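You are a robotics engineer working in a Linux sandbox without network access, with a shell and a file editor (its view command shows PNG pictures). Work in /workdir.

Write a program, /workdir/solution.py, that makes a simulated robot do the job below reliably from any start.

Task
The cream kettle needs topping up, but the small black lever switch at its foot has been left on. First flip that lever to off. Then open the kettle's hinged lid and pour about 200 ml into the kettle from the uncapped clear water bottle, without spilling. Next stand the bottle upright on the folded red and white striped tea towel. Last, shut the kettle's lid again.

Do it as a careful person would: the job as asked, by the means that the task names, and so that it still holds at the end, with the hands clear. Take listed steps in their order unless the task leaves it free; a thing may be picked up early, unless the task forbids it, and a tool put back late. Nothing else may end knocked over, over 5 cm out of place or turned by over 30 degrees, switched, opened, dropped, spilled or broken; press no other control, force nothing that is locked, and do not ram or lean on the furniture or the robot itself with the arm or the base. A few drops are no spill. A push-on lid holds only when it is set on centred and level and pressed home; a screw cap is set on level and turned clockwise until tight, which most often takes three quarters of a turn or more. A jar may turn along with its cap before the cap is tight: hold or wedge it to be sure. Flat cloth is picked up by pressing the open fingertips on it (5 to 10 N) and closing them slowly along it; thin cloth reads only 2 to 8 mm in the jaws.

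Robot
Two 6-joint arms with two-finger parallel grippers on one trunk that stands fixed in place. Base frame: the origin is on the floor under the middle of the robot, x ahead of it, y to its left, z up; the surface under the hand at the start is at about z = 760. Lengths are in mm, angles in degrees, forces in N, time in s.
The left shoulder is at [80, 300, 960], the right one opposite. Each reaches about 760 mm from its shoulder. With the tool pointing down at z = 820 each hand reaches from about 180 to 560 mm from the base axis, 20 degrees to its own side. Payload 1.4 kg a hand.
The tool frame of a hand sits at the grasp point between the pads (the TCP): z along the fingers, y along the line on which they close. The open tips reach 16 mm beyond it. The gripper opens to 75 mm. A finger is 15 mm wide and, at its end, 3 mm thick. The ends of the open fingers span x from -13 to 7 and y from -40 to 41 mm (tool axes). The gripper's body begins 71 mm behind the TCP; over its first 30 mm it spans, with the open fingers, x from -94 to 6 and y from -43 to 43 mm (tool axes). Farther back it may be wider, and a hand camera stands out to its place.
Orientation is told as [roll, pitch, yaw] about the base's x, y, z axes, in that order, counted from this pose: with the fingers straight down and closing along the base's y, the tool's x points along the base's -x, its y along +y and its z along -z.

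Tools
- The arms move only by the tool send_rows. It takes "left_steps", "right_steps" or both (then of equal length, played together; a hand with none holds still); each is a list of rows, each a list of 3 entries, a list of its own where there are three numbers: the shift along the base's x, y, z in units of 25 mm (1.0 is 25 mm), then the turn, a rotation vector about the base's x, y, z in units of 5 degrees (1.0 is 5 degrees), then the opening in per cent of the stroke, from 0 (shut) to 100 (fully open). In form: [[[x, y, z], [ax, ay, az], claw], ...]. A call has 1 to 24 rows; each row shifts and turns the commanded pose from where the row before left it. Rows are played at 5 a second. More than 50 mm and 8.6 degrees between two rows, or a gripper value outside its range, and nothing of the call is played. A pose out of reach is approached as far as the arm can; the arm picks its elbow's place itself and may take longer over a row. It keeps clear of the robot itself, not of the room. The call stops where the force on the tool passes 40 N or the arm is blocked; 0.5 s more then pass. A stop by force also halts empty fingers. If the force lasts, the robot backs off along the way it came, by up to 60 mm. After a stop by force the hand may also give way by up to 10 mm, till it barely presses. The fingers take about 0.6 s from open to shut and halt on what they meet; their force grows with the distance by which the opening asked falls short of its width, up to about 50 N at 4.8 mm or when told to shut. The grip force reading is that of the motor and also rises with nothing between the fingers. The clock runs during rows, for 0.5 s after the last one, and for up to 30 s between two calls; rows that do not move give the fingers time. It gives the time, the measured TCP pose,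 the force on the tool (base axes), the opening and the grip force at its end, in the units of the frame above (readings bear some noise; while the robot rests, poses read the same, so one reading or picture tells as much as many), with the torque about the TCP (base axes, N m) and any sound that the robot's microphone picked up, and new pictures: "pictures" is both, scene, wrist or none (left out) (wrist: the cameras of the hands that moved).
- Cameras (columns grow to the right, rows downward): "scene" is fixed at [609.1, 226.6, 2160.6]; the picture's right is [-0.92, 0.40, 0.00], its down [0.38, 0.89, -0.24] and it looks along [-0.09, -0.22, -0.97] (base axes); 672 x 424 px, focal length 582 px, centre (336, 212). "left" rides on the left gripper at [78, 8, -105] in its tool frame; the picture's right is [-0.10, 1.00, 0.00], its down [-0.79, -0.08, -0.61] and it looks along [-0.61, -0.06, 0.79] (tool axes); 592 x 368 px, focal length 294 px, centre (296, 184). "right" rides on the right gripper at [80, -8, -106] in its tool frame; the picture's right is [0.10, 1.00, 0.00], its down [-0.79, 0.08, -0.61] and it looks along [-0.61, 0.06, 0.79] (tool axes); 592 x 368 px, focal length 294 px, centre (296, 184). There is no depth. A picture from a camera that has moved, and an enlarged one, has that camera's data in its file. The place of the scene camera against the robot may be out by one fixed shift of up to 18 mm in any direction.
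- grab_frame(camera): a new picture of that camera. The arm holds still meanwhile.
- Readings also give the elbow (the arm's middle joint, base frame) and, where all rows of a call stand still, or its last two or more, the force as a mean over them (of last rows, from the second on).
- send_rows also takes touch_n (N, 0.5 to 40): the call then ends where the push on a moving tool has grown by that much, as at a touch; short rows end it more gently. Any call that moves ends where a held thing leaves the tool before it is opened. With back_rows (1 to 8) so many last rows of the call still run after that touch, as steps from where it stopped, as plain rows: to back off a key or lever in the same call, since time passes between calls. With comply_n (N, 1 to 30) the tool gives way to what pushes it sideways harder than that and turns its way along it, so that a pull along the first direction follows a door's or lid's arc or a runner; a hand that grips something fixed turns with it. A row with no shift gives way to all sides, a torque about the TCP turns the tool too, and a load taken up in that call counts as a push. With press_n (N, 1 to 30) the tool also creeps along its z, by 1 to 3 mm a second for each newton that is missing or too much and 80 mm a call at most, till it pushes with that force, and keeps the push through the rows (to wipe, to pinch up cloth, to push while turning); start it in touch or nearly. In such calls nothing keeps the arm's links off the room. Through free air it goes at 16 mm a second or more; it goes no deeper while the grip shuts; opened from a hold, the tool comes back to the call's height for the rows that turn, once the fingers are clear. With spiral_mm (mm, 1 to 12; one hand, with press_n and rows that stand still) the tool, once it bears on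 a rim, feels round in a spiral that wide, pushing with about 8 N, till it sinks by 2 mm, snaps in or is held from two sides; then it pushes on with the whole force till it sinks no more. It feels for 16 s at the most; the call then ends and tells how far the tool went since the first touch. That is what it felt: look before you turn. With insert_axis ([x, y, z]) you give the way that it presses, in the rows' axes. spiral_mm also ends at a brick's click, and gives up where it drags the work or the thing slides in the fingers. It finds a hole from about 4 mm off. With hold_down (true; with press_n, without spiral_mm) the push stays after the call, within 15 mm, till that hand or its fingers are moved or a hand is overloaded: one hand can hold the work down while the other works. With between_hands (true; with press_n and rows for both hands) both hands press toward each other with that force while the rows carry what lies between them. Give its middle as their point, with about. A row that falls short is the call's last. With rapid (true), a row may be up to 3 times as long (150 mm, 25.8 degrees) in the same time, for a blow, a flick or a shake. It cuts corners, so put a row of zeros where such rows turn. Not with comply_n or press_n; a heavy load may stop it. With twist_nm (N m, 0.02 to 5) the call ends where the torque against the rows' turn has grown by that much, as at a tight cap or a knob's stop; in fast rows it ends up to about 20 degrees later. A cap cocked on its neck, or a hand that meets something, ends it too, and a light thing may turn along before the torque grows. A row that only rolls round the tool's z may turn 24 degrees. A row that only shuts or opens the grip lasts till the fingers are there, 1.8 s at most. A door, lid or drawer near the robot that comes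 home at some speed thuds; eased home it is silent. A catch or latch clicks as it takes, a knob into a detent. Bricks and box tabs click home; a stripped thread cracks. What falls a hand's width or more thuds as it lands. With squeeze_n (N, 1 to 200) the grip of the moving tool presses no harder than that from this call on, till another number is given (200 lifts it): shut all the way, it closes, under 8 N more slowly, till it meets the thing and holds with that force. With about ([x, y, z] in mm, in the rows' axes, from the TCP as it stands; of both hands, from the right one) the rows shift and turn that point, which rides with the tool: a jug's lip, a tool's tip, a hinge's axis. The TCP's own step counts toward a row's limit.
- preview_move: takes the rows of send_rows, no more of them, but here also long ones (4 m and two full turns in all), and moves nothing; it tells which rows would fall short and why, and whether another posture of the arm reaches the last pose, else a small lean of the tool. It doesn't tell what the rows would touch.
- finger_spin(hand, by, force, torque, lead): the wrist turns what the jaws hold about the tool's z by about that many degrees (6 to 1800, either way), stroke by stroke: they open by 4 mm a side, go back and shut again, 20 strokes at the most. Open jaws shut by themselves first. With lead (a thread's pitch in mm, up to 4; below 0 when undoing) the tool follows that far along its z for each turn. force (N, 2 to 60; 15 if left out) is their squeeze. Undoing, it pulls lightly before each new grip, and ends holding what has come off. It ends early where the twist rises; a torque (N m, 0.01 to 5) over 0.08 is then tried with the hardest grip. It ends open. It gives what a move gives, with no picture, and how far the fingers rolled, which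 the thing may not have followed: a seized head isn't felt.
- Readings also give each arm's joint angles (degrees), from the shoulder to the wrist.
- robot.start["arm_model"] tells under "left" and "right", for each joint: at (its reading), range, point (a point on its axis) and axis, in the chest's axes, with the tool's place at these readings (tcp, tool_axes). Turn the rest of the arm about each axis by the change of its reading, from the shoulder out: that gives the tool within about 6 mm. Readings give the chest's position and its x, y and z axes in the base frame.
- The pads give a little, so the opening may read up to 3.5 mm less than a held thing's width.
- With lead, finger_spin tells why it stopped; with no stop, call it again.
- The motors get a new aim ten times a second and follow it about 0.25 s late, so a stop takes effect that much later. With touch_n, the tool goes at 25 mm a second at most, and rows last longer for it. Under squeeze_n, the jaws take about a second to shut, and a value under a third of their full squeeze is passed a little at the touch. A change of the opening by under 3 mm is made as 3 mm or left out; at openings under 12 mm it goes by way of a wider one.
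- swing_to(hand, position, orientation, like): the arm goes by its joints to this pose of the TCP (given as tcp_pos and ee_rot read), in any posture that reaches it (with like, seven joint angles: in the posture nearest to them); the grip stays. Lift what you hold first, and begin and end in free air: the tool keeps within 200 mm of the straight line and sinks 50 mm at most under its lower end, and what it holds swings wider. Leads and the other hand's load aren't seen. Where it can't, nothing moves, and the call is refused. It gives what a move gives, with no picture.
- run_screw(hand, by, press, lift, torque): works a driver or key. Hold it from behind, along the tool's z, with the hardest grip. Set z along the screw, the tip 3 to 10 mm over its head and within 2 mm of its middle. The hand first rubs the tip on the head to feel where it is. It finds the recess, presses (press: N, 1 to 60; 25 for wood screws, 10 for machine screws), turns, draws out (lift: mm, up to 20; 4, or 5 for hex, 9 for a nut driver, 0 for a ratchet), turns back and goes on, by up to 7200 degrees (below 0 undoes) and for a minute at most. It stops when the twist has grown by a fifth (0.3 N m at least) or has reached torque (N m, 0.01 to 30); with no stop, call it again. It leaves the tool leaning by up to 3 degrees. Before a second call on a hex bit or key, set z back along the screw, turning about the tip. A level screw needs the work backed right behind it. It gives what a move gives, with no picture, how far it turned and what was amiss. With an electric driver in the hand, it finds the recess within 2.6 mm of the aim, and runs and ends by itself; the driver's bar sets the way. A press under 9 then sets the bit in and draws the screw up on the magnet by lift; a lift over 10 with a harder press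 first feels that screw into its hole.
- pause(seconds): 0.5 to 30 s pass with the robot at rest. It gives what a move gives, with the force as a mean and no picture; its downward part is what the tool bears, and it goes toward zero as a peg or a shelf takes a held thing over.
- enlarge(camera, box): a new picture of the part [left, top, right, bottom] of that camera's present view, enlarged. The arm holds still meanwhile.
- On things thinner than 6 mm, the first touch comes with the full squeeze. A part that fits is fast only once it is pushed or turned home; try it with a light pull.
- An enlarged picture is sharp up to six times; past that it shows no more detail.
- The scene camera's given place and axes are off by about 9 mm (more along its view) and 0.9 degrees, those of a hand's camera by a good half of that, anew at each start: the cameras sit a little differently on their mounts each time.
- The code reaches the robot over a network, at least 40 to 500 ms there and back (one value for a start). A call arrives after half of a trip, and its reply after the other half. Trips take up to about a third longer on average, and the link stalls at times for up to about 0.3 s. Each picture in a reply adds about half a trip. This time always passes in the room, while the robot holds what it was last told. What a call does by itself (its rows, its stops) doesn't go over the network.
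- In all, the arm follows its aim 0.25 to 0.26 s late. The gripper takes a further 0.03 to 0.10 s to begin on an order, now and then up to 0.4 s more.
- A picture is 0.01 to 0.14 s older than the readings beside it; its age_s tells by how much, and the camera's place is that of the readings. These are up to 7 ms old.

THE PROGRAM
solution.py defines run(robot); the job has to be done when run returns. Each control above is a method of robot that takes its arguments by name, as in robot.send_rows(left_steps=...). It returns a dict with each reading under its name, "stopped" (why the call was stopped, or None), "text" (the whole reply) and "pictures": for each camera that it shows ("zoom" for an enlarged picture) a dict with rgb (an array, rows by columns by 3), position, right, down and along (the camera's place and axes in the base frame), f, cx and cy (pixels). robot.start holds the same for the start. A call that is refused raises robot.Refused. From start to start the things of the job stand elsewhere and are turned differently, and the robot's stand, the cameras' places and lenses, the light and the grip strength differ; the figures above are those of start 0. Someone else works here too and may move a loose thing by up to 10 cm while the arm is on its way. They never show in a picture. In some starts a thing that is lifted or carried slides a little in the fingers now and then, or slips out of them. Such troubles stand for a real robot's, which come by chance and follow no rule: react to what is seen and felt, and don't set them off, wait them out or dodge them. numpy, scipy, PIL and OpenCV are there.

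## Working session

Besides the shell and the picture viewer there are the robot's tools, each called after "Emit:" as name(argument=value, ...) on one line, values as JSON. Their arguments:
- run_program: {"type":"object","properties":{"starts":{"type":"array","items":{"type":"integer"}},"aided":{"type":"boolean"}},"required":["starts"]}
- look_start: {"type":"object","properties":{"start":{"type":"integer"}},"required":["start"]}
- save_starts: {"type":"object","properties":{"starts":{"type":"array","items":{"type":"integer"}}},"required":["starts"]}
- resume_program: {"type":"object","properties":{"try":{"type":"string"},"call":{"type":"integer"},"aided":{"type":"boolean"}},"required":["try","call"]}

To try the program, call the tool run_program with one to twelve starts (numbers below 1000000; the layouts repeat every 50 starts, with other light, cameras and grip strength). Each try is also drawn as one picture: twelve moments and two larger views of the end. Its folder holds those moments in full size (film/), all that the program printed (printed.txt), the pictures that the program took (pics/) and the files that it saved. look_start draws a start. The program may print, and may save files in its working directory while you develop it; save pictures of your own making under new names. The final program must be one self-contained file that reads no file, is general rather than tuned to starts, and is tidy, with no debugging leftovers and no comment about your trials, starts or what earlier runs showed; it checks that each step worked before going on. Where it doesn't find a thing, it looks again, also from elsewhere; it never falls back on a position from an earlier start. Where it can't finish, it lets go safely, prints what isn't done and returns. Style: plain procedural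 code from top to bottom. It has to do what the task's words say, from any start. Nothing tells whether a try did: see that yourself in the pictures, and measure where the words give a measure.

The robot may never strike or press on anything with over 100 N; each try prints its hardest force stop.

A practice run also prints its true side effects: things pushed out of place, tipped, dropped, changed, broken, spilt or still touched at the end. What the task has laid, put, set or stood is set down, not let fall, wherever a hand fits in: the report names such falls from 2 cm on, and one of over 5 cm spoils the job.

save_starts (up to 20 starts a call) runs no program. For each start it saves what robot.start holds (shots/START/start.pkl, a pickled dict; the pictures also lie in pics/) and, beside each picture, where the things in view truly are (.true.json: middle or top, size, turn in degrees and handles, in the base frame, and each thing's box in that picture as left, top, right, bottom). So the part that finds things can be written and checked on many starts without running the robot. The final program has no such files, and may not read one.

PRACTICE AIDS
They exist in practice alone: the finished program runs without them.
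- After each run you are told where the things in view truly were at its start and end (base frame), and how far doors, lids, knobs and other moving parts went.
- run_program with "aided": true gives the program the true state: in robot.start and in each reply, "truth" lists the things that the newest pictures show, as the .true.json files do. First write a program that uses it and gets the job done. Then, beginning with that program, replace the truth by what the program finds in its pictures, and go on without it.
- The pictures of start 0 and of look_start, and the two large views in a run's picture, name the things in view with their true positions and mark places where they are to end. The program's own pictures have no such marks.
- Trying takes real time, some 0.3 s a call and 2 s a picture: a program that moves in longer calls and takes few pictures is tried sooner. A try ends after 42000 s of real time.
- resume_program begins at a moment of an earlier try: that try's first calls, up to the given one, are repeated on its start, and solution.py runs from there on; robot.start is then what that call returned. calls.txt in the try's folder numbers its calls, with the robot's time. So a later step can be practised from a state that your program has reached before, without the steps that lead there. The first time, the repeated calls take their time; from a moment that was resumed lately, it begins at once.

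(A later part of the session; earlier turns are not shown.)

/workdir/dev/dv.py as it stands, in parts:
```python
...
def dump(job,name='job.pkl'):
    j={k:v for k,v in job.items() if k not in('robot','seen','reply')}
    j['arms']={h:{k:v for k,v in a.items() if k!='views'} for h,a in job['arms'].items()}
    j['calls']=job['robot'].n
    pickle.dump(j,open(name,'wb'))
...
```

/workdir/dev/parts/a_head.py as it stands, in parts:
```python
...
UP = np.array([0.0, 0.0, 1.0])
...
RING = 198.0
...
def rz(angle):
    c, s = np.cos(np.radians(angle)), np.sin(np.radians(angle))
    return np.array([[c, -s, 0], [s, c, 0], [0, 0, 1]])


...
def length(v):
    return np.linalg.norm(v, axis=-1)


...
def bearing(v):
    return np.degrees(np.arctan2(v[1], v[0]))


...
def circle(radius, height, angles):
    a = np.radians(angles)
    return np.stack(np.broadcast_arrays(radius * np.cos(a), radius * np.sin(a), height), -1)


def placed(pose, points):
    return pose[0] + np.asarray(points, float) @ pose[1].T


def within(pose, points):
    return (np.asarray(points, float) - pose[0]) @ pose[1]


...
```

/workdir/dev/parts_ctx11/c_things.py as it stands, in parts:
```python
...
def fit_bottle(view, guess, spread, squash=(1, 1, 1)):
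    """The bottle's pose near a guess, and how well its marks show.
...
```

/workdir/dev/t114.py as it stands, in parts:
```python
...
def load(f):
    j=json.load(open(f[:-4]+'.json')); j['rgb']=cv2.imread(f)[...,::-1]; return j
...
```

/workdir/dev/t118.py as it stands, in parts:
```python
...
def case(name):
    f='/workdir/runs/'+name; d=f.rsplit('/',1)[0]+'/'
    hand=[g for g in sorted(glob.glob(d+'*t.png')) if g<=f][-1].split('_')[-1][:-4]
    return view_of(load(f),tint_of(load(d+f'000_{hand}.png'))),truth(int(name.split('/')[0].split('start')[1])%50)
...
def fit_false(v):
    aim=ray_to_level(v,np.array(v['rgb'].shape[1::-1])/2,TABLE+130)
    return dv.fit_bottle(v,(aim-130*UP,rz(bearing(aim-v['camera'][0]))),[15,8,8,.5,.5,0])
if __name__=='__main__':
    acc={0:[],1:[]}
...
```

```bash
cd /workdir/dev; cat parts/d_room.py; sed -n 1,80p parts/a_head.py
```

```text
# ---------------------------------------------------------------- keeping clear

PARKED = np.array([0.0, -15, 95, 80, 0, 0])
BOTTLE_SHAPE = [(31, 3), (32, 40), (32, 90), (32, 135), (24, 158), (18, 175), (17, 195), (13, 213)]
BOTTLE_POINTS = np.vstack([circle(r, z, np.arange(0, 360, 30)) for r, z in BOTTLE_SHAPE])
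FINGER_POINTS = np.array([(6, 3, 16), (-7, 3, 16), (6, 8, -5), (-26, 8, -5), (6, 14, -25), (-44, 14, -25),
                          (6, 30, -62), (-25, 30, -62), (-50, 30, -62), (-72, 30, -62), (-94, 30, -62)])
BODY_POINTS = np.array(list(itertools.product((6, -44, -94), (-43, 0, 43), (-62, -100)))
                       + list(itertools.product((61, 97), (-26, 26), (-124, -88))) + [(40, 0, -108)]
                       + [(-9, 0, -130), (-79, 0, -130), (-44, 35, -130), (-44, -35, -130)])
COMPASS = circle(1, 0, np.arange(0, 360, 15))
STAND = list(itertools.product((-76, 170), (-430, 430), [0]))
LIMB_RADII = (38, 38, 38, 35, 35, 35, 35, 45, 35)


def arm_points(arm, q, gap, tips=True, hold=None):
    """Balls that cover the held bottle, the hand and, last, the arm: middles and radii."""
    tool, (shoulder, elbow, wrist, palm) = links(arm, q)
    finger = FINGER_POINTS[0 if tips else 4:] + [0, gap / 2, 0]
    held = BOTTLE_POINTS[:0] if hold is None else placed(hold, BOTTLE_POINTS)
    hand = placed(tool, np.vstack([held, finger, finger * [1, -1, 1], BODY_POINTS]))
    limbs = [palm, (palm + wrist) / 2, *np.linspace(wrist, elbow, 6), (shoulder + elbow) / 2]
    return np.vstack([hand, limbs]), np.r_[np.zeros(len(hand)), LIMB_RADII]


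def outside(*excess):
    """Distance from a box or a drum, given the excess over each of its half sizes."""
    excess = np.array(excess)
    return np.linalg.norm(np.maximum(excess, 0), axis=0) + np.minimum(excess.max(0), 0)


def lid_frame(angle):
    """What the lid's swing does to the kettle's frame."""
    return HINGE - ry(-angle) @ HINGE, ry(-angle)


def distance_to_kettle(job, points):
    local = within(job["kettle"], points)
    x, y, z = local.T
    r = np.hypot(x, y)
    u, v, w = within(lid_frame(job["lid"]), local).T
    return np.min([outside(r - kettle_radius(z), z - RIM), outside(r - 90, z - 24),
                   outside(np.hypot(x - 55, y) - 25, abs(z - 200) - 13),
                   outside(abs(x + 100) - 42, abs(y) - 13, abs(z - 125) - 85),
                   outside(np.hypot(u, v) - 62, abs(w - 218) - 7),
                   length(np.c_[u, v, w] - KNOB) - 12,
                   length(local - circle(112, 32, LEVER_BEARING)) - 20], 0)


def distance_to_bottle(job, points, radii):
    """How far balls are from the standing bottle, with a margin that grows with their size."""
    u, v, w = (points - job["bottle"]).T
    return np.minimum(outside(np.hypot(u, v) - 32, w - 150), outside(np.hypot(u, v) - 18, w - LIP[2])) - 1.25 * radii


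def clearance(job, arm, q, gap=None, tips=True):
    """The least distance of the arm, and of the bottle that it holds, from all else.

    Walls may stand anywhere beyond the hull of the robot at its start and the things of the job.
    Other things may stand anywhere on the table but round those things, so the hand comes low
    only there, and only once it is known where the bottle is.
    """
    points, radii = arm_points(arm, q, arm["opening"] if gap is None else gap, tips, arm["hold"])
    x, y, z = points.T
    gaps = [outside(abs(x - 47) - 123, abs(y) - 430, abs(z - 828) - 28)]
    things = []
    if job["kettle"] is not None:
        gaps.append(distance_to_kettle(job, points))
        things = [(job["kettle"][0], 310)] + [(job[name], 250) for name in ("bottle", "towel") if job[name] is not None]
    walls = np.max([job["extent"]] + [COMPASS @ place + radius - 50 for place, radius in things], 0)
    gaps.append(50 + (walls - points @ COMPASS.T).min(1))
    room = [z - TABLE - 200]
    if job["bottle"] is not None:
        room += [radius - length((points - place)[:, :2]) for place, radius in things]
        if all(each["hold"] is None for each in (arm, other_arm(job, arm))):
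            gaps.append(distance_to_bottle(job, points, radii) + radii)
    theirs, sizes = other_arm(job, arm)["resting"]
    bare = 0 if arm["hold"] is None else len(BOTTLE_POINTS)
    return min((np.min(gaps, 0) - radii).min(), np.max(room, 0)[radii == 0].min(),
               (z - radii)[bare:].min() - TABLE - 12,
               (length(points[:, None] - theirs) - radii[:, None] - sizes).min() - 25)


def other_arm(job, arm):
    return job["arms"]["left" if arm["hand"] == "right" else "right"]


def joint_line(start, end):
    count = 1 + int(abs(end - start).max() / 4)
    return [start + t * (end - start) for t in np.linspace(0, 1, count + 1)[1:]]


def route(job, arm, start, goal, widening=1.0):
    """A short clear way between two postures, in legs; or None.

    Near its ends it may come as close to things as they are; the room widens by so many mm a degree.
    """
    ends = np.array([start, goal])
    room = np.array([clearance(job, arm, q) for q in ends])

    def clear(q):
        return clearance(job, arm, q) > min(35, (room - 4 + widening * abs(q - ends).max(1)).min())

    withdrawn = [inverse(arm, shifted(backed(forward(arm, q), back), up * UP))
                 for q in ends for back in (0, 40, 90) for up in (0, 40, 90, 150, 220)]
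    drawn_in = [q + share * (PARKED - q) * [0, 1, 1, 1, 0, 0] for q in ends for share in (0, 0.3, 0.6, 1)]
    scattered = drawn_in + np.random.default_rng(0).normal(size=(16, 8, 6)) * [10, 12, 16, 20, 14, 8]
    others = [*withdrawn, *drawn_in, *np.vstack(scattered)]
    stops = np.array([start, goal] + [q for q in others if leeway(q) > 0 and clear(q)])
    cost = length(stops[:, None] - stops) + 25
    for _ in range(600):
        onward = dijkstra(cost, indices=1, return_predecessors=True)[1]
        if onward[0] < 0:
            break
        order = [0]
        while order[-1] != 1:
            order.append(onward[order[-1]])
        legs = {(a, b): joint_line(stops[a], stops[b]) for a, b in zip(order, order[1:])}
        blocked = [pair for pair, leg in legs.items() if not all(map(clear, leg))]
        if not blocked:
            return list(legs.values())
        for a, b in blocked:
            cost[a, b] = cost[b, a] = np.inf
    return route(job, arm, start, goal, widening / 3) if widening > 0.1 else None


def travel(job, arm, goal):
    for _ in range(2):
        legs = route(job, arm, joints_now(arm), goal) if clearance(job, arm, goal) > 0 else None
        if legs is None:
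            raise Unfinished("no clear way for the %s arm" % arm["hand"])
        stopped = next(filter(None, (follow(job, arm, leg) for leg in legs)), None)
        if stopped is None:
            return
        if stopped != OUT_OF_REACH:
            raise Unfinished("the %s arm was stopped on its way" % arm["hand"])
    if abs(joints_now(arm) - goal).max() > 10:
        raise Unfinished("the %s arm cannot reach far enough" % arm["hand"])


def parked(arm):
    return np.r_[arm["home"][0], PARKED[1:]]


def park(job, arm):
    travel(job, arm, parked(arm))


# ---------------------------------------------------------------- looking round

def spot_kettle(job, view, doubt):
    """The kettle's pose as this picture shows it, given a doubt in degrees about the camera's."""
    known = None if job["kettle"] is None else fit_kettle(view, job["kettle"], doubt, 8 * doubt)
    if known is not None and view["share"] > 0.8:
        return known
    other = dict(view)
    fresh = fit_kettle(other, search_kettle(view, doubt), doubt, 8 * doubt)
    if fresh is None or (known is not None and len(other["edges"][0]) < 1.15 * len(view["edges"][0])):
        return known
    view.update(other)
    return fresh


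def viewpoints(job, arm, target, nearest, farthest, lowest=0):
    """Postures clear of everything that have the target in view from between two distances."""
    found = []
    for out, swing, height, roll in itertools.product((130, 210, 290, 370, 450, 530), range(-60, 61, 15),
                                                      (900, 980, 1060, 1150, 1240), (-70, 0, 70)):
        eye = np.r_[arm["root"][:2], 0] + circle(out, height, swing)
        if nearest < length(eye - target) < farthest and eye[0] > 150 and abs(eye[1]) < 430 and height > lowest:
            q = inverse(arm, pose_seeing(arm, eye, target, roll))
            if leeway(q) > 6 and clearance(job, arm, q, STROKE) > 45:
                found.append(q)
    return found


def kettle_viewpoints(job, arm, nearest, farthest):
    """Viewpoints for the kettle, from the side that shows its gauge if there are enough of those."""
    postures = viewpoints(job, arm, placed(job["kettle"], [0, 0, 110]), nearest, farthest)
    eyes = [within(job["kettle"], camera_at(arm, forward(arm, q))[0]) for q in postures]
    facing = [q for q, eye in zip(postures, eyes) if 25 < bearing(eye) < 119]
    return facing if len(facing) >= 10 else postures


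def unlike(postures, others):
    """How far each posture is from the nearest of the others."""
    return length((np.array(postures)[:, None] - others) * [1, 1, 1, 1, 1, 0.5]).min(1)


def like_first(postures, near):
    return sorted(postures, key=lambda q: unlike([q], [near])[0])


def tour(job, arm, postures, count):
    """Go to the first few postures that are unlike each other, and yield a picture from each."""
    visited = []
    for q in postures:
        fresh = not visited or unlike([q], visited)[0] > 25
        if len(visited) < count and fresh and route(job, arm, joints_now(arm), q) is not None:
            visited.append(q)
            travel(job, arm, q)
            yield look(job, arm)


def learn_from(job, arm, view):
    """Add a picture of the kettle to the arm's calibration; begin afresh if the kettle has been moved."""
    sure = len(arm["views"]) >= 3
    pose = spot_kettle(job, view, 2 if sure else 5)
    if pose is not None:
        if sure and length((pose[0] - arm["kettle"][0])[:2]) > 35:
            arm["views"].clear()
        arm["views"].append({key: view[key] for key in ("f", "centre", "read", "edges")})
        job["kettle"] = pose
        measure_mount(arm)
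        calibrate(job, arm)


def study_kettle(job, arm, count, nearest, farthest):
    """Look at the kettle from unlike postures, to learn its place and how the joints misread."""
    used = [view["read"] for view in arm["views"]] or [PARKED]
    for _ in range(2 * count):
        choices = kettle_viewpoints(job, arm, nearest, farthest)
        if len(arm["views"]) >= count or not choices:
            break
        used.append(choices[int(np.argmax(unlike(choices, used)))])
        for view in tour(job, arm, used[-1:], 1):
            learn_from(job, arm, view)
    park(job, arm)


def find_kettle(job):
    for bend, (swing, aside) in itertools.product((65, 85), ((25, 0), (0, 20), (50, 0), (0, 55))):
        for arm in job["arms"].values():
            posture = np.array([parked(arm)[0] - swing * arm["side"], -5, 90, bend, aside * arm["side"], 0])
            if clearance(job, arm, posture) > 30:
                travel(job, arm, posture)
                learn_from(job, arm, look(job, arm))
                if arm["views"]:
                    return arm
                park(job, arm)
    raise Unfinished("the kettle was not found")


def observe(job, target, marks, read, misfit, nearest, farthest):
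    """Look at a place with the free hands until read makes something of a picture; else return None.

    The fingers should not hide the marks. misfit rates the way from the place to the camera.
    """
    options = []
    for arm in job["arms"].values():
        def cost(q):
            camera = camera_at(arm, forward(arm, q))
            shown = sample(arm["lens"]["free"], pixels(arm["lens"], camera, marks))
            return misfit(camera[0] - target) + abs(q[5]) / 5 + 60 * (1 - shown.min())

        if arm["hold"] is None:
            postures = sorted(viewpoints(job, arm, target, nearest, farthest), key=cost)
            options += [(cost(q), arm, postures) for q in postures[:1]]
    for _, arm, postures in sorted(options, key=lambda option: option[0]):
        readings = (read(job, arm, view) for view in tour(job, arm, postures, 2))
        found = next((reading for reading in readings if reading is not None), None)
        park(job, arm)
        if found is not None:
            return found
    return None


def find(job, name):
    """Search for the bottle or the towel: where it was last seen, where most hints agree, and all round.

    The towel can come to be hidden by the bottle or by the arm that holds it; then its last sighting stands.
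    """
    spot, height, slope = (spot_bottle, 160, 28) if name == "bottle" else (spot_towel, 40, 70)
    places = [(400, 150), (380, -120), (350, 380), (600, 150), (400, -300), (600, -150), (180, 520), (180, -520)]
    last_seen = job[name]
    if last_seen is not None:
        places.insert(0, last_seen[:2])
    job.update({name: None, "hints": []})
    tried = [(0, 0)]
    for place in places:
        for _ in range(2):
            tried.append(place)
            target = np.r_[place, TABLE + height]
            job[name] = observe(job, target, [target], spot,
                                lambda way: abs(elevation(way) - slope) + abs(length(way) - 380) / 8, 250, 650)
            if job[name] is not None:
                return
            hints = np.array([hint for hint in job["hints"] if length(hint - tried).min() > 40])
            if len(hints) == 0:
                break
            place = hints[(length(hints[:, None] - hints) < 30).sum(1).argmax()]
    if name == "bottle" or last_seen is None:
        raise Unfinished("the %s was not found" % name)
    job[name] = last_seen


def examine(job, marks, bearings, angle_of):
    """The angle of the kettle's part that moves between the marks, seen from low down along one of the bearings."""
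    part = np.mean(marks, 0)
    target = placed(job["kettle"], part * [0.7, 0.7, 0.35] + 80 * UP)

    def misfit(way):
        line = np.linspace(placed(job["kettle"], part), target + way, 30) - job["bottle"]
        hidden = outside(length(line[:, :2]) - 32, line[:, 2] - LIP[2]).min() < 35
        askew = abs(wrapped(bearing(way @ job["kettle"][1]) - np.array(bearings))).min()
        return askew + abs(elevation(line[-1] - line[0]) - 8) + length(way) / 20 + 99 * hidden

    def read(job, arm, view):
        pose = spot_kettle(job, view, 0.3)
        if pose is None:
            return None
        job["kettle"] = pose
        return angle_of(job, arm)

    angle = observe(job, target, placed(job["kettle"], marks), read, misfit, 280, 600)
    if angle is None:
        raise Unfinished("the kettle is out of sight")
    return angle


def survey(job):
    arms = list(job["arms"].values())
    for arm in arms:
        place, axes = tool_now(arm)
        if glide(job, arm, (place + 130 * UP, ry(-15) @ axes), 40):
            raise Unfinished("the %s arm cannot rise" % arm["hand"])
        park(job, arm)
    finder = find_kettle(job)
    for arm in sorted(arms, key=lambda arm: arm is not finder):
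        study_kettle(job, arm, 6, 330, 750)
    find(job, "bottle")
    find(job, "towel")
    for arm in arms:
        study_kettle(job, arm, 12, 250, 520)


def sight_kettle(job, arm, near):
    """Refresh the kettle's pose with this hand, from a posture like the one given. Returns whether it stayed put."""
    for view in tour(job, arm, like_first(kettle_viewpoints(job, arm, 250, 520), near), 4):
        pose = spot_kettle(job, view, 0.3)
        if pose is not None:
            before, job["kettle"] = job["kettle"], pose
            return length(pose[0] - before[0]) < 15
    raise Unfinished("the %s hand cannot see the kettle" % arm["hand"])


def face_kettle(job, plan):
    """Make a plan, and make sure with the hand that it names that the kettle is where the plan has it."""
    find(job, "bottle")
    for _ in range(4):
        arm, pose, choice = plan(job)
        if sight_kettle(job, arm, inverse(arm, pose)):
            return arm, choice
        park(job, arm)
    raise Unfinished("the kettle does not stay in place")
"""Switch the kettle off, top it up from the bottle, stand the bottle on the towel, shut the lid.

Lengths are in mm and angles in degrees. Everything is found with the two hand cameras.
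"""
import itertools
from contextlib import suppress

import cv2
import numpy as np
from scipy.optimize import least_squares
from scipy.sparse.csgraph import dijkstra
from scipy.spatial.transform import Rotation

TABLE = 760.0
UP = np.array([0.0, 0.0, 1.0])
NO_PUSH = np.zeros(3)

# The arms
SIDES = {"left": 1.0, "right": -1.0}
LOWEST = np.array([-148.0, -88, 2, -88, -88, -118])
HIGHEST = np.array([148.0, 118, 175, 88, 88, 118])
FRICTION_LAG = np.array([0.18, 0.43, 0.42, 0.34, 0.26, 0.29])
STIFFNESS = np.radians([80.0, 80, 80, 12, 12, 12])
BACKLASH = np.array([0.12, 0.06, 0.02, 0.02, 0.02, 0.0])
WRIST_TO_TCP = np.array([44.0, 0, 166.3])
TOOL_DOWN = np.diag([-1.0, 1, -1])
TOOL_AHEAD = np.array([[0.0, 0, 1], [0, 1, 0], [-1, 0, 0]])
STROKE = 75.0
OUT_OF_REACH = "out of reach"

# The kettle, from the middle of its foot, with x toward the spout
RIM = 212.0
HINGE = np.array([-62.0, 0, 214])
KNOB = np.array([11.0, 0, 236.7])
LID_AJAR = 3.0
LID_LOW = 14.0
LID_RAISED = 24.0
LID_OPEN = 82.0
LEVER_BEARING = 120.0
LEVER_PIVOT = np.array([73.0, 0, 38])
LEVER_ON = 14.0
HOOK_PITCH = 33.0
HOOK_GAP = 46.0
KNOB_GAP = 42.0

# The bottle, from the middle of its foot, and the towel
RING = 198.0
LIP = np.array([12.0, 0, 213])
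BOTTLE_NEAR = 75.0
BOTTLE_GAPS = (50, 66)
GRIPS = ((12, 102, 0), (20, 92, 2), (6, 112, 3), (28, 85, 5))  # pitch, height, cost
BOTTLE_SQUEEZES = (11, 17)  # a soft touch, then a hold that does not dent the thin plastic
TOWEL_TOP = 17.0

# Pouring, in grams or ml: what the bottle holds back at each tilt follows from its shape
WANTED = 200.0
BOTTLE_MASS = 58.0
USUAL_MASS = 480.0  # with its water, until it has been weighed
HELD_BACK = (21, 43, 76, 116, 205, 297, 341, 381, 412, 434, 450, 473, 487, 497)
AT_TILT = (97, 95, 93, 91, 87, 83, 81, 79, 77, 75, 73, 69, 65, 59)
STILL_RUNNING = 24.0


class Unfinished(Exception):
    """The job cannot go on."""


class Slipped(Unfinished):
    """The bottle has left the hand."""


# ---------------------------------------------------------------- geometry

def rx(angle):
    c, s = np.cos(np.radians(angle)), np.sin(np.radians(angle))
    return np.array([[1, 0, 0], [0, c, -s], [0, s, c]])


def ry(angle):
    c, s = np.cos(np.radians(angle)), np.sin(np.radians(angle))
```

```bash
cd /workdir/dev; export OMP_NUM_THREADS=1; cp -r parts parts_ctx12; cat dv.py; cat > t119.py <<'EOF'
# variants of the ring marks: pose error and acceptance
from t118 import *
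import time
def variant(ringspan, sides_on, minblur):
    def bottle_marks(eye, blur):
        fan = np.linspace(-1, 1, 13)
        around = bearing(eye) + fan * 62
        front = bearing(eye) + fan * ringspan
        half = np.degrees(np.arccos(min(32 / length(eye[:2]), 1)))
        sides = bearing(eye) + np.array([-half, half])
        pairs = []
        def add(kind, on, beside):
            pairs.append(np.c_[on.reshape(-1, 3), beside.reshape(-1, 3), np.full(on.size // 3, kind)])
        add(0, circle(16, RING, front), circle(16, RING + 2 + 2 * blur, front))
        if sides_on: add(0, circle(16.5 - blur, RING, np.repeat(sides, sides_on)), circle(17 + 2 * blur, RING, np.repeat(sides, sides_on)))
        b=max(blur,minblur)
        add(1, circle(32, 61.6 + min(b, 2.4), around), circle(32, 61.6 - 1.5 * b, around))
        add(1, circle(32 - blur, 64, np.repeat(sides, 3)), circle(32 + blur, 64, np.repeat(sides, 3)))
        add(2, circle(32, 111, around), circle(32, np.resize([110 - 1.5 * b, 114 + b], 13), around))
        heights = np.linspace(70, 106, 6)[:, None]
        add(3, circle(32 - blur, heights, sides), circle(32 + blur, heights, sides))
        table = np.vstack(pairs)
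        return table[:, :3], table[:, 3:6], table[:, 6]
    return bottle_marks
V={'old':(62,3,0),'a':(50,0,0),'b':(55,1,0),'c':(55,1,2),'d':(50,0,2)}
if __name__=='__main__':
  out={}
  for d in D:
    if d[1]=='side': continue
    v,foot=case(d[0])
    for k in sys.argv[2:]:
        dv.bottle_marks=variant(*V[k])
        if d[1]=='true':
            # as the program does: from the ring's ray
            p,sh=dv.fit_bottle(v,(foot,rz(bearing(foot-v['camera'][0]))),[15,18,3,.5,.5,0]); p,sh=dv.fit_bottle(v,p,[15,4,3,.5,.5,0])
        else: p,sh=fit_false(v)
        out[d[0],k]=(d[1],d[2],(p[0]-foot)@rz(bearing(foot-v['camera'][0])),sh)
  pickle.dump(out,open(sys.argv[1],'wb'))
EOF
time (python3 t119.py va.pkl old a b & python3 t119.py vb.pkl c d; wait)
```

```text
"""dev harness: loads parts, logs robot calls"""
import sys,glob,pickle,time,traceback,os
import numpy as np
np.set_printoptions(precision=1,suppress=True,linewidth=200)
for _f in sorted(glob.glob('/workdir/dev/parts/*.py')): exec(compile(open(_f).read(),_f,'exec'),globals())
class Tap:
    def __init__(s,robot):
        s._r=robot; s.start=robot.start; s.Refused=robot.Refused; s.log=[('start',{},robot.start)]; s.truth={}; s.n=0; s._note(robot.start)
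    def _note(s,r):
        for t in r.get('truth',[]): s.truth[t['name']]=t
    def __getattr__(s,name):
        f=getattr(s._r,name)
        def call(**kw):
            t0=time.time(); r=f(**kw); r['real']=time.time()-t0; s.n+=1; s.log.append((name,kw,r)); s._note(r)
            odd=[l for l in r['text'].split('\n') if not l.startswith(('left_','right_','t:','chest','head')) and 'joints allow' not in l] if name not in('grab_frame','enlarge') else []
            if odd or r.get('stopped'): print('   !',s.n,name,r.get('stopped'),odd)
            return r
        return call
def true_kettle(T):
    k=T['kettle']; a=np.radians(k['yaw']); K=np.array(k['centre'])-31.4*np.array([np.cos(a),np.sin(a),0]); K[2]=760
    return K,rz(k['yaw']+180)
def dump(job,name='job.pkl'):
    j={k:v for k,v in job.items() if k not in('robot','seen','reply')}
    j['arms']={h:{k:v for k,v in a.items() if k!='views'} for h,a in job['arms'].items()}
    j['calls']=job['robot'].n
    pickle.dump(j,open(name,'wb'))
def restore(robot,path):
    job=pickle.load(open(path,'rb')); job['robot']=robot; job['seen']=[]
    for a in job['arms'].values(): a['views']=[]
    return job
def harness(robot,body,quiet=True):
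    if quiet: sys.stdout=open('out.txt','w',buffering=1)
    tap=Tap(robot); t=time.time()
    try: body(tap)
    except Exception: print(traceback.format_exc()); sys.__stdout__.write(traceback.format_exc()[-600:])
    finally:
        print('calls',tap.n,'real',round(time.time()-t),'cpu',round(time.process_time())); pickle.dump(tap.log,open('log.pkl','wb'))
def say(job,arm,tag,pose=None):
    now=tool_now(arm); e='' if pose is None else f"err {now[0]-pose[0]} {turn_of(now[1]@pose[1].T)}"
    print(f"{job['robot'].n:3d} {job['reply']['t']:6.1f} {arm['hand'][0]} {tag:10s}",now[0],e,'F',arm['force'],'T',list(arm['torque'].round(2).tolist()),'gap',arm['gap'],job['reply'][arm['hand']+'_finger_force'])
def tile(ims,cols,w=None,out='/workdir/dev/s.png'):
    ims=[np.clip(i,0,255).astype(np.uint8) for i in ims]
    w=w or ims[0].shape[1]; h=round(ims[0].shape[0]*w/ims[0].shape[1])
    ims=[cv2.resize(i,(w,h),interpolation=cv2.INTER_AREA if i.shape[1]>w else cv2.INTER_CUBIC) for i in ims]
    ims+= [ims[0]*0]*(-len(ims)%cols)
    cv2.imwrite(out,np.vstack([np.hstack(ims[i:i+cols]) for i in range(0,len(ims),cols)])[...,::-1])
def replay(run,jobfile):
    """yield (n, job, arm, view, reply) for each wrist picture of a logged run"""
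    L=pickle.load(open(f'/workdir/runs/{run}/log.pkl','rb')); job=pickle.load(open(jobfile if '/' in jobfile else f'/workdir/runs/{run}/{jobfile}','rb'))
    job['truth']={}
    for a in job['arms'].values(): a.setdefault('slack',np.zeros(6)); a.setdefault('tcp',WRIST_TO_TCP)
    for n,(name,kw,r) in enumerate(L):
        for t in r.get('truth',[]): job['truth'][t['name']]=t
        if 'left_tcp_pos' in r:
            for a in job['arms'].values(): take_readings(a,r)
        if name in('grab_frame','enlarge') and kw['camera'] in SIDES:
            arm=job['arms'][kw['camera']]; yield n,job,arm,new_view(arm,list(r['pictures'].values())[0]),r
def dots(im,uv,col=(0,255,0),r=1.2):
    for u in np.reshape(uv,(-1,2)): cv2.circle(im,tuple(int(x) for x in np.round((np.clip(u,-99,3000)-.5)*16)),int(r*16),col,-1,cv2.LINE_AA,4)
    return im
def lines(im,uv,col=(0,255,0),closed=True):
    cv2.polylines(im,[np.round((np.clip(uv,-999,3000)-.5)*16).astype(np.int32)],closed,col,1,cv2.LINE_AA,4); return im
def views(run):
    """yield (n, job, arm, view, truth) as the program had them"""
    for n,h,pic,snap,T in pickle.load(open(f'/workdir/runs/{run}/views.pkl','rb')):
        job=pickle.loads(snap if snap[0]==128 else __import__('zlib').decompress(snap)); arm=job['arms'][h]; yield n,job,arm,new_view(arm,pic),T
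def label(v,s,w=592):
    im=np.ascontiguousarray(np.clip(v['rgb'] if isinstance(v,dict) else v,0,255).astype(np.uint8)); cv2.putText(im,str(s),(5,20),0,.6,(0,255,0),2); return im
real	5m2.021s
user	7m26.918s
sys	0m56.805s
```

```bash
cd /workdir/dev; cat > t120.py <<'EOF'
import pickle,numpy as np,sys
np.set_printoptions(precision=2,suppress=True,linewidth=200)
O={}
for f in sys.argv[1:]: O.update(pickle.load(open(f,'rb')))
def spot(s): return s[0]>.35 and s[1]+s[2]>.3 and min(s[2:])>.15
for k in dict.fromkeys(k for _,k in O):
    T=[(n,*v) for (n,kk),v in O.items() if kk==k and v[0]=='true']; F=[(n,*v) for (n,kk),v in O.items() if kk==k and v[0]=='false']
    ok=[t for t in T if spot(t[4])]; e=np.array([np.linalg.norm(t[3][:2]) for t in ok])
    print(k,'true',len(ok),len(T),'false',sum(spot(t[4]) for t in F),len(F),'err',np.percentile(e,[50,90,100]))
    for q in (0,2,10,50): print('   T',q,np.percentile([t[4] for t in T],q,axis=0))
    for q in (90,100): print('   F',q,np.percentile([t[4] for t in F],q,axis=0))
    for t in [t for t in T if not spot(t[4])][:6]: print('    miss',t[0],round(t[2]),t[3],t[4])
    for t in sorted(F,key=lambda t:-min(t[4][0]/.35,(t[4][1]+t[4][2])/.3,t[4][2]/.15,t[4][3]/.15))[:3]: print('    near',t[0],round(t[2]),t[3],t[4])
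EOF
python3 t120.py va.pkl vb.pkl
```

```text
old true 124 168 false 0 207 err [11.42 22.26 42.84]
   T 0 [ 0.   -0.12 -0.02  0.12]
   T 2 [ 0.   -0.02 -0.01  0.23]
   T 10 [0.6  0.   0.03 0.32]
   T 50 [0.68 0.13 0.39 0.61]
   F 90 [0.65 0.03 0.05 0.53]
   F 100 [0.81 0.11 0.33 0.77]
    miss 035_start14/pics/225_zoom.png 40 [ -4.1   -4.03 -13.93] [0.84 0.01 0.05 0.26]
    miss 035_start18/pics/108_zoom.png 38 [6.08 9.82 0.01] [0.   0.   0.46 0.3 ]
    miss 035_start18/pics/205_zoom.png 39 [ 9.33 11.74 -5.98] [0.   0.01 0.4  0.22]
    miss 035_start5/pics/228_zoom.png 38 [-4.73 -7.1  -4.67] [0.75 0.01 0.07 0.23]
    miss 035_start8/pics/050_zoom.png 28 [-9.11 -5.24 -7.93] [0.   0.   0.39 0.31]
    miss 035_start8/pics/208_zoom.png 35 [52.59 -1.95 10.72] [0.98 0.   0.02 0.37]
    near 055_start18003/pics/110_zoom.png 13 [-702.17 -255.34   -0.4 ] [0.37 0.02 0.12 0.29]
    near 053_start1016/pics/060_zoom.png 37 [ 52.13 325.02  -2.29] [0.25 0.01 0.09 0.13]
    near 048_start103/pics/238_zoom.png 15 [-657.36 -234.68    1.42] [0.63 0.08 0.04 0.1 ]
a true 125 168 false 0 207 err [11.27 22.48 42.91]
   T 0 [ 0.   -0.14 -0.02  0.05]
   T 2 [ 0.   -0.01 -0.01  0.2 ]
   T 10 [0.88 0.   0.07 0.34]
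   T 50 [0.98 0.15 0.4  0.6 ]
   F 90 [0.96 0.03 0.05 0.51]
   F 100 [1.   0.11 0.33 0.77]
    miss 035_start14/pics/225_zoom.png 40 [-18.1   -5.1   -7.47] [0.99 0.   0.07 0.2 ]
    miss 035_start18/pics/108_zoom.png 38 [6.08 9.82 0.01] [0.   0.   0.46 0.3 ]
    miss 035_start18/pics/205_zoom.png 39 [ 9.33 11.74 -5.98] [0.   0.01 0.4  0.22]
    miss 035_start8/pics/050_zoom.png 28 [-9.11 -5.24 -7.93] [0.   0.   0.39 0.31]
    miss 035_start8/pics/208_zoom.png 35 [61.7   0.87  7.44] [ 1.   -0.    0.01  0.52]
    miss 049_start202/pics/113_zoom.png 35 [59.99 13.54  1.87] [1.   0.   0.01 0.44]
    near 055_start18003/pics/110_zoom.png 13 [-702.96 -254.83    0.33] [0.65 0.02 0.11 0.3 ]
    near 048_start103/pics/238_zoom.png 15 [-655.83 -241.07   -0.15] [0.92 0.04 0.1  0.13]
    near 055_start18003/pics/143_zoom.png 20 [-219.62   90.33    3.33] [ 0.48 -0.01  0.1   0.04]
b true 128 168 false 0 207 err [11.16 22.24 41.79]
   T 0 [ 0.   -0.14 -0.01  0.12]
   T 2 [ 0.   -0.    0.    0.22]
   T 10 [0.76 0.   0.06 0.33]
   T 50 [0.85 0.14 0.4  0.6 ]
   F 90 [0.8  0.03 0.05 0.53]
   F 100 [0.9  0.11 0.33 0.77]
    miss 035_start14/pics/225_zoom.png 40 [-17.68  -5.46  -8.41] [ 0.91 -0.    0.05  0.23]
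    miss 035_start18/pics/108_zoom.png 38 [6.08 9.82 0.01] [0.   0.   0.46 0.3 ]
    miss 035_start18/pics/205_zoom.png 39 [ 9.33 11.74 -5.98] [0.   0.01 0.4  0.22]
    miss 035_start8/pics/050_zoom.png 28 [-9.11 -5.24 -7.93] [0.   0.   0.39 0.31]
    miss 035_start8/pics/208_zoom.png 35 [61.13  0.88  8.27] [0.97 0.   0.01 0.5 ]
    miss 049_start202/pics/218_zoom.png 36 [53.46  5.49  6.33] [0.99 0.03 0.   0.43]
    near 048_start103/pics/238_zoom.png 15 [-656.09 -243.53   -1.24] [0.75 0.05 0.12 0.09]
    near 055_start18003/pics/110_zoom.png 13 [-702.67 -255.52   -0.07] [0.53 0.02 0.12 0.29]
    near 035_start18/pics/050_zoom.png 38 [127.24  14.33   4.18] [0.89 0.03 0.04 0.13]
c true 132 168 false 0 207 err [11.67 21.47 30.54]
   T 0 [ 0.   -0.1  -0.02  0.21]
   T 2 [ 0.   -0.   -0.01  0.25]
   T 10 [0.76 0.   0.11 0.37]
   T 50 [0.85 0.27 0.39 0.6 ]
   F 90 [0.8  0.03 0.06 0.52]
   F 100 [0.9  0.15 0.36 0.77]
    miss 035_start14/pics/225_zoom.png 40 [-12.32  -5.05 -11.19] [ 0.92 -0.    0.08  0.25]
    miss 035_start18/pics/108_zoom.png 38 [4.89 9.95 0.62] [0.   0.   0.46 0.31]
    miss 035_start18/pics/205_zoom.png 39 [13.34 11.33 -8.39] [0.   0.02 0.46 0.22]
    miss 035_start8/pics/050_zoom.png 28 [-9.09 -5.02 -5.61] [0.   0.   0.35 0.37]
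    miss 049_start202/pics/218_zoom.png 36 [53.46  5.71  6.75] [ 0.99  0.03 -0.    0.43]
    miss 049_start204/pics/120_zoom.png 32 [37.61  6.41  7.55] [ 0.98 -0.07  0.19  0.63]
    near 055_start18003/pics/110_zoom.png 13 [-712.6  -244.69    5.03] [0.5  0.01 0.2  0.32]
    near 048_start103/pics/238_zoom.png 15 [-656.71 -236.18    0.85] [0.79 0.09 0.08 0.12]
    near 048_start103/pics/083_zoom.png 15 [-615.17 -253.87    2.94] [0.78 0.07 0.05 0.22]
d true 130 168 false 0 207 err [11.47 22.49 43.8 ]
   T 0 [ 0.   -0.11 -0.03  0.17]
   T 2 [ 0.   -0.    0.01  0.25]
   T 10 [0.9  0.   0.11 0.37]
   T 50 [0.98 0.26 0.4  0.6 ]
   F 90 [0.96 0.03 0.06 0.52]
   F 100 [1.   0.14 0.36 0.77]
    miss 035_start14/pics/225_zoom.png 40 [-15.18  -3.91  -9.26] [ 0.99 -0.    0.09  0.23]
    miss 035_start18/pics/108_zoom.png 38 [4.89 9.95 0.62] [0.   0.   0.46 0.31]
    miss 035_start18/pics/205_zoom.png 39 [13.34 11.33 -8.39] [0.   0.02 0.46 0.22]
    miss 035_start8/pics/050_zoom.png 28 [-9.09 -5.02 -5.61] [0.   0.   0.35 0.37]
    miss 035_start8/pics/208_zoom.png 35 [63.45  0.53  6.23] [1.   0.   0.02 0.53]
    miss 049_start202/pics/113_zoom.png 35 [64.43  6.58  0.51] [ 1.   -0.    0.02  0.44]
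    near 055_start18003/pics/110_zoom.png 13 [-712.66 -244.65    5.07] [0.61 0.01 0.2  0.32]
    near 048_start103/pics/238_zoom.png 15 [-656.59 -236.35    0.95] [0.92 0.09 0.09 0.12]
    near 048_start103/pics/083_zoom.png 15 [-615.24 -253.85    3.36] [0.9  0.07 0.05 0.22]
```

```bash
cd /workdir/dev; export OMP_NUM_THREADS=1; cat > t121.py <<'EOF'
from t119 import *
out={}; rng=np.random.default_rng(1); part=int(sys.argv[2])
for d in [d for d in D if d[1]=='true'][part::2]:
    v,foot=case(d[0]); dv.bottle_marks=variant(*V['c'])
    cands=[]
    for dz in (-15,0,15):
        p,sh=dv.fit_bottle(v,(foot+dz*UP,rz(bearing(foot-v['camera'][0]))),[25,25,20,3,3,0]); cands.append(dv.fit_bottle(v,p,[20,4,14,3,3,0]))
    p0,s0=max(cands,key=lambda c:c[1]@[1,1,1,.25])
    g=placed(p0,rng.normal(size=3)*[5,2,2]),p0[1]@Rotation.from_rotvec(np.radians(rng.normal(size=3)*[.4,.4,0])).as_matrix()
    for k in V:
        dv.bottle_marks=variant(*V[k]); p,sh=dv.fit_bottle(v,g,[15,4,3,.5,.5,0])
        out[d[0],k]=(d[1],d[2],within(p0,p[0]),sh)
pickle.dump(out,open(sys.argv[1],'wb'))
EOF
time (python3 t121.py vc.pkl 0 & python3 t121.py vd.pkl 1; wait); python3 t120.py va.pkl vb.pkl vc.pkl vd.pkl
```

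```text
old true 163 168 false 0 207 err [1.37 2.54 3.11]
   T 0 [ 0.6  -0.13  0.03  0.32]
   T 2 [0.61 0.07 0.16 0.4 ]
   T 10 [0.64 0.13 0.27 0.49]
   T 50 [0.68 0.26 0.42 0.64]
   F 90 [0.65 0.03 0.05 0.53]
   F 100 [0.81 0.11 0.33 0.77]
    miss 053_start1016/pics/066_zoom.png 54 [ 1.24 -0.24 -2.89] [0.88 0.18 0.14 0.39]
    miss 053_start1016/pics/073_zoom.png 54 [-0.26  0.08 -1.4 ] [0.91 0.19 0.13 0.5 ]
    miss 058_start20003/pics/130_zoom.png 54 [ 0.15 -0.18  0.37] [0.92 0.12 0.03 0.53]
    miss 058_start21017/pics/259_zoom.png 45 [-1.06 -0.68 -0.86] [0.62 0.11 0.18 0.57]
    miss 043_start48/pics/054_zoom.png 42 [-0.63 -0.66  0.48] [0.64 0.1  0.19 0.44]
    near 055_start18003/pics/110_zoom.png 13 [-702.17 -255.34   -0.4 ] [0.37 0.02 0.12 0.29]
    near 053_start1016/pics/060_zoom.png 37 [ 52.13 325.02  -2.29] [0.25 0.01 0.09 0.13]
    near 048_start103/pics/238_zoom.png 15 [-657.36 -234.68    1.42] [0.63 0.08 0.04 0.1 ]
a true 163 168 false 0 207 err [1.28 2.58 3.95]
   T 0 [ 0.81 -0.13  0.05  0.31]
   T 2 [0.95 0.09 0.17 0.39]
   T 10 [0.97 0.13 0.29 0.51]
   T 50 [0.99 0.26 0.43 0.65]
   F 90 [0.96 0.03 0.05 0.51]
   F 100 [1.   0.11 0.33 0.77]
    miss 053_start1016/pics/066_zoom.png 54 [ 0.28 -0.19 -1.63] [0.99 0.18 0.13 0.38]
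    miss 053_start1016/pics/073_zoom.png 54 [-2.39 -0.12  1.23] [1.   0.19 0.14 0.52]
    miss 058_start20003/pics/130_zoom.png 54 [-1.09 -0.65  2.03] [1.   0.12 0.05 0.54]
    miss 058_start21017/pics/259_zoom.png 45 [-1.27 -0.13 -0.62] [0.99 0.1  0.18 0.56]
    miss 043_start48/pics/054_zoom.png 42 [-0.46 -0.13  0.17] [0.99 0.09 0.2  0.46]
    near 055_start18003/pics/110_zoom.png 13 [-702.96 -254.83    0.33] [0.65 0.02 0.11 0.3 ]
    near 048_start103/pics/238_zoom.png 15 [-655.83 -241.07   -0.15] [0.92 0.04 0.1  0.13]
    near 055_start18003/pics/143_zoom.png 20 [-219.62   90.33    3.33] [ 0.48 -0.01  0.1   0.04]
b true 163 168 false 0 207 err [0.84 1.89 3.33]
   T 0 [ 0.72 -0.13  0.03  0.31]
   T 2 [0.8  0.07 0.17 0.4 ]
   T 10 [0.83 0.13 0.28 0.51]
   T 50 [0.85 0.26 0.42 0.64]
   F 90 [0.8  0.03 0.05 0.53]
   F 100 [0.9  0.11 0.33 0.77]
    miss 053_start1016/pics/066_zoom.png 54 [ 0.95 -0.37 -2.26] [0.93 0.18 0.14 0.39]
    miss 053_start1016/pics/073_zoom.png 54 [-0.65  0.01 -0.47] [0.96 0.19 0.13 0.52]
    miss 058_start20003/pics/130_zoom.png 54 [-0.17 -0.25  0.8 ] [0.97 0.12 0.03 0.53]
    miss 058_start21017/pics/259_zoom.png 45 [-1.19 -0.2  -0.21] [0.84 0.1  0.18 0.56]
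    miss 043_start48/pics/054_zoom.png 42 [-0.63  0.05  0.13] [0.85 0.09 0.2  0.47]
    near 048_start103/pics/238_zoom.png 15 [-656.09 -243.53   -1.24] [0.75 0.05 0.12 0.09]
    near 055_start18003/pics/110_zoom.png 13 [-702.67 -255.52   -0.07] [0.53 0.02 0.12 0.29]
    near 035_start18/pics/050_zoom.png 38 [127.24  14.33   4.18] [0.89 0.03 0.04 0.13]
c true 166 168 false 0 207 err [0.33 0.81 2.07]
   T 0 [ 0.72 -0.1   0.03  0.31]
   T 2 [0.82 0.16 0.18 0.4 ]
   T 10 [0.83 0.21 0.3  0.49]
   T 50 [0.85 0.33 0.44 0.65]
   F 90 [0.8  0.03 0.06 0.52]
   F 100 [0.9  0.15 0.36 0.77]
    miss 053_start1016/pics/073_zoom.png 54 [-0.33  0.17 -0.32] [0.95 0.32 0.11 0.5 ]
    miss 058_start20003/pics/130_zoom.png 54 [ 0.11 -0.13  0.17] [0.97 0.21 0.03 0.54]
    near 055_start18003/pics/110_zoom.png 13 [-712.6  -244.69    5.03] [0.5  0.01 0.2  0.32]
    near 048_start103/pics/238_zoom.png 15 [-656.71 -236.18    0.85] [0.79 0.09 0.08 0.12]
    near 048_start103/pics/083_zoom.png 15 [-615.17 -253.87    2.94] [0.78 0.07 0.05 0.22]
d true 166 168 false 0 207 err [0.74 1.68 2.52]
   T 0 [ 0.83 -0.11  0.04  0.31]
   T 2 [0.96 0.15 0.18 0.39]
   T 10 [0.97 0.22 0.31 0.49]
   T 50 [0.99 0.33 0.45 0.65]
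   F 90 [0.96 0.03 0.06 0.52]
   F 100 [1.   0.14 0.36 0.77]
    miss 053_start1016/pics/073_zoom.png 54 [-1.1   0.32  0.09] [1.   0.32 0.11 0.49]
    miss 058_start20003/pics/130_zoom.png 54 [-0.47 -0.58  1.52] [1.   0.22 0.04 0.53]
    near 055_start18003/pics/110_zoom.png 13 [-712.66 -244.65    5.07] [0.61 0.01 0.2  0.32]
    near 048_start103/pics/238_zoom.png 15 [-656.59 -236.35    0.95] [0.92 0.09 0.09 0.12]
    near 048_start103/pics/083_zoom.png 15 [-615.24 -253.85    3.36] [0.9  0.07 0.05 0.22]
real	2m44.741s
user	4m47.940s
sys	0m37.086s
```

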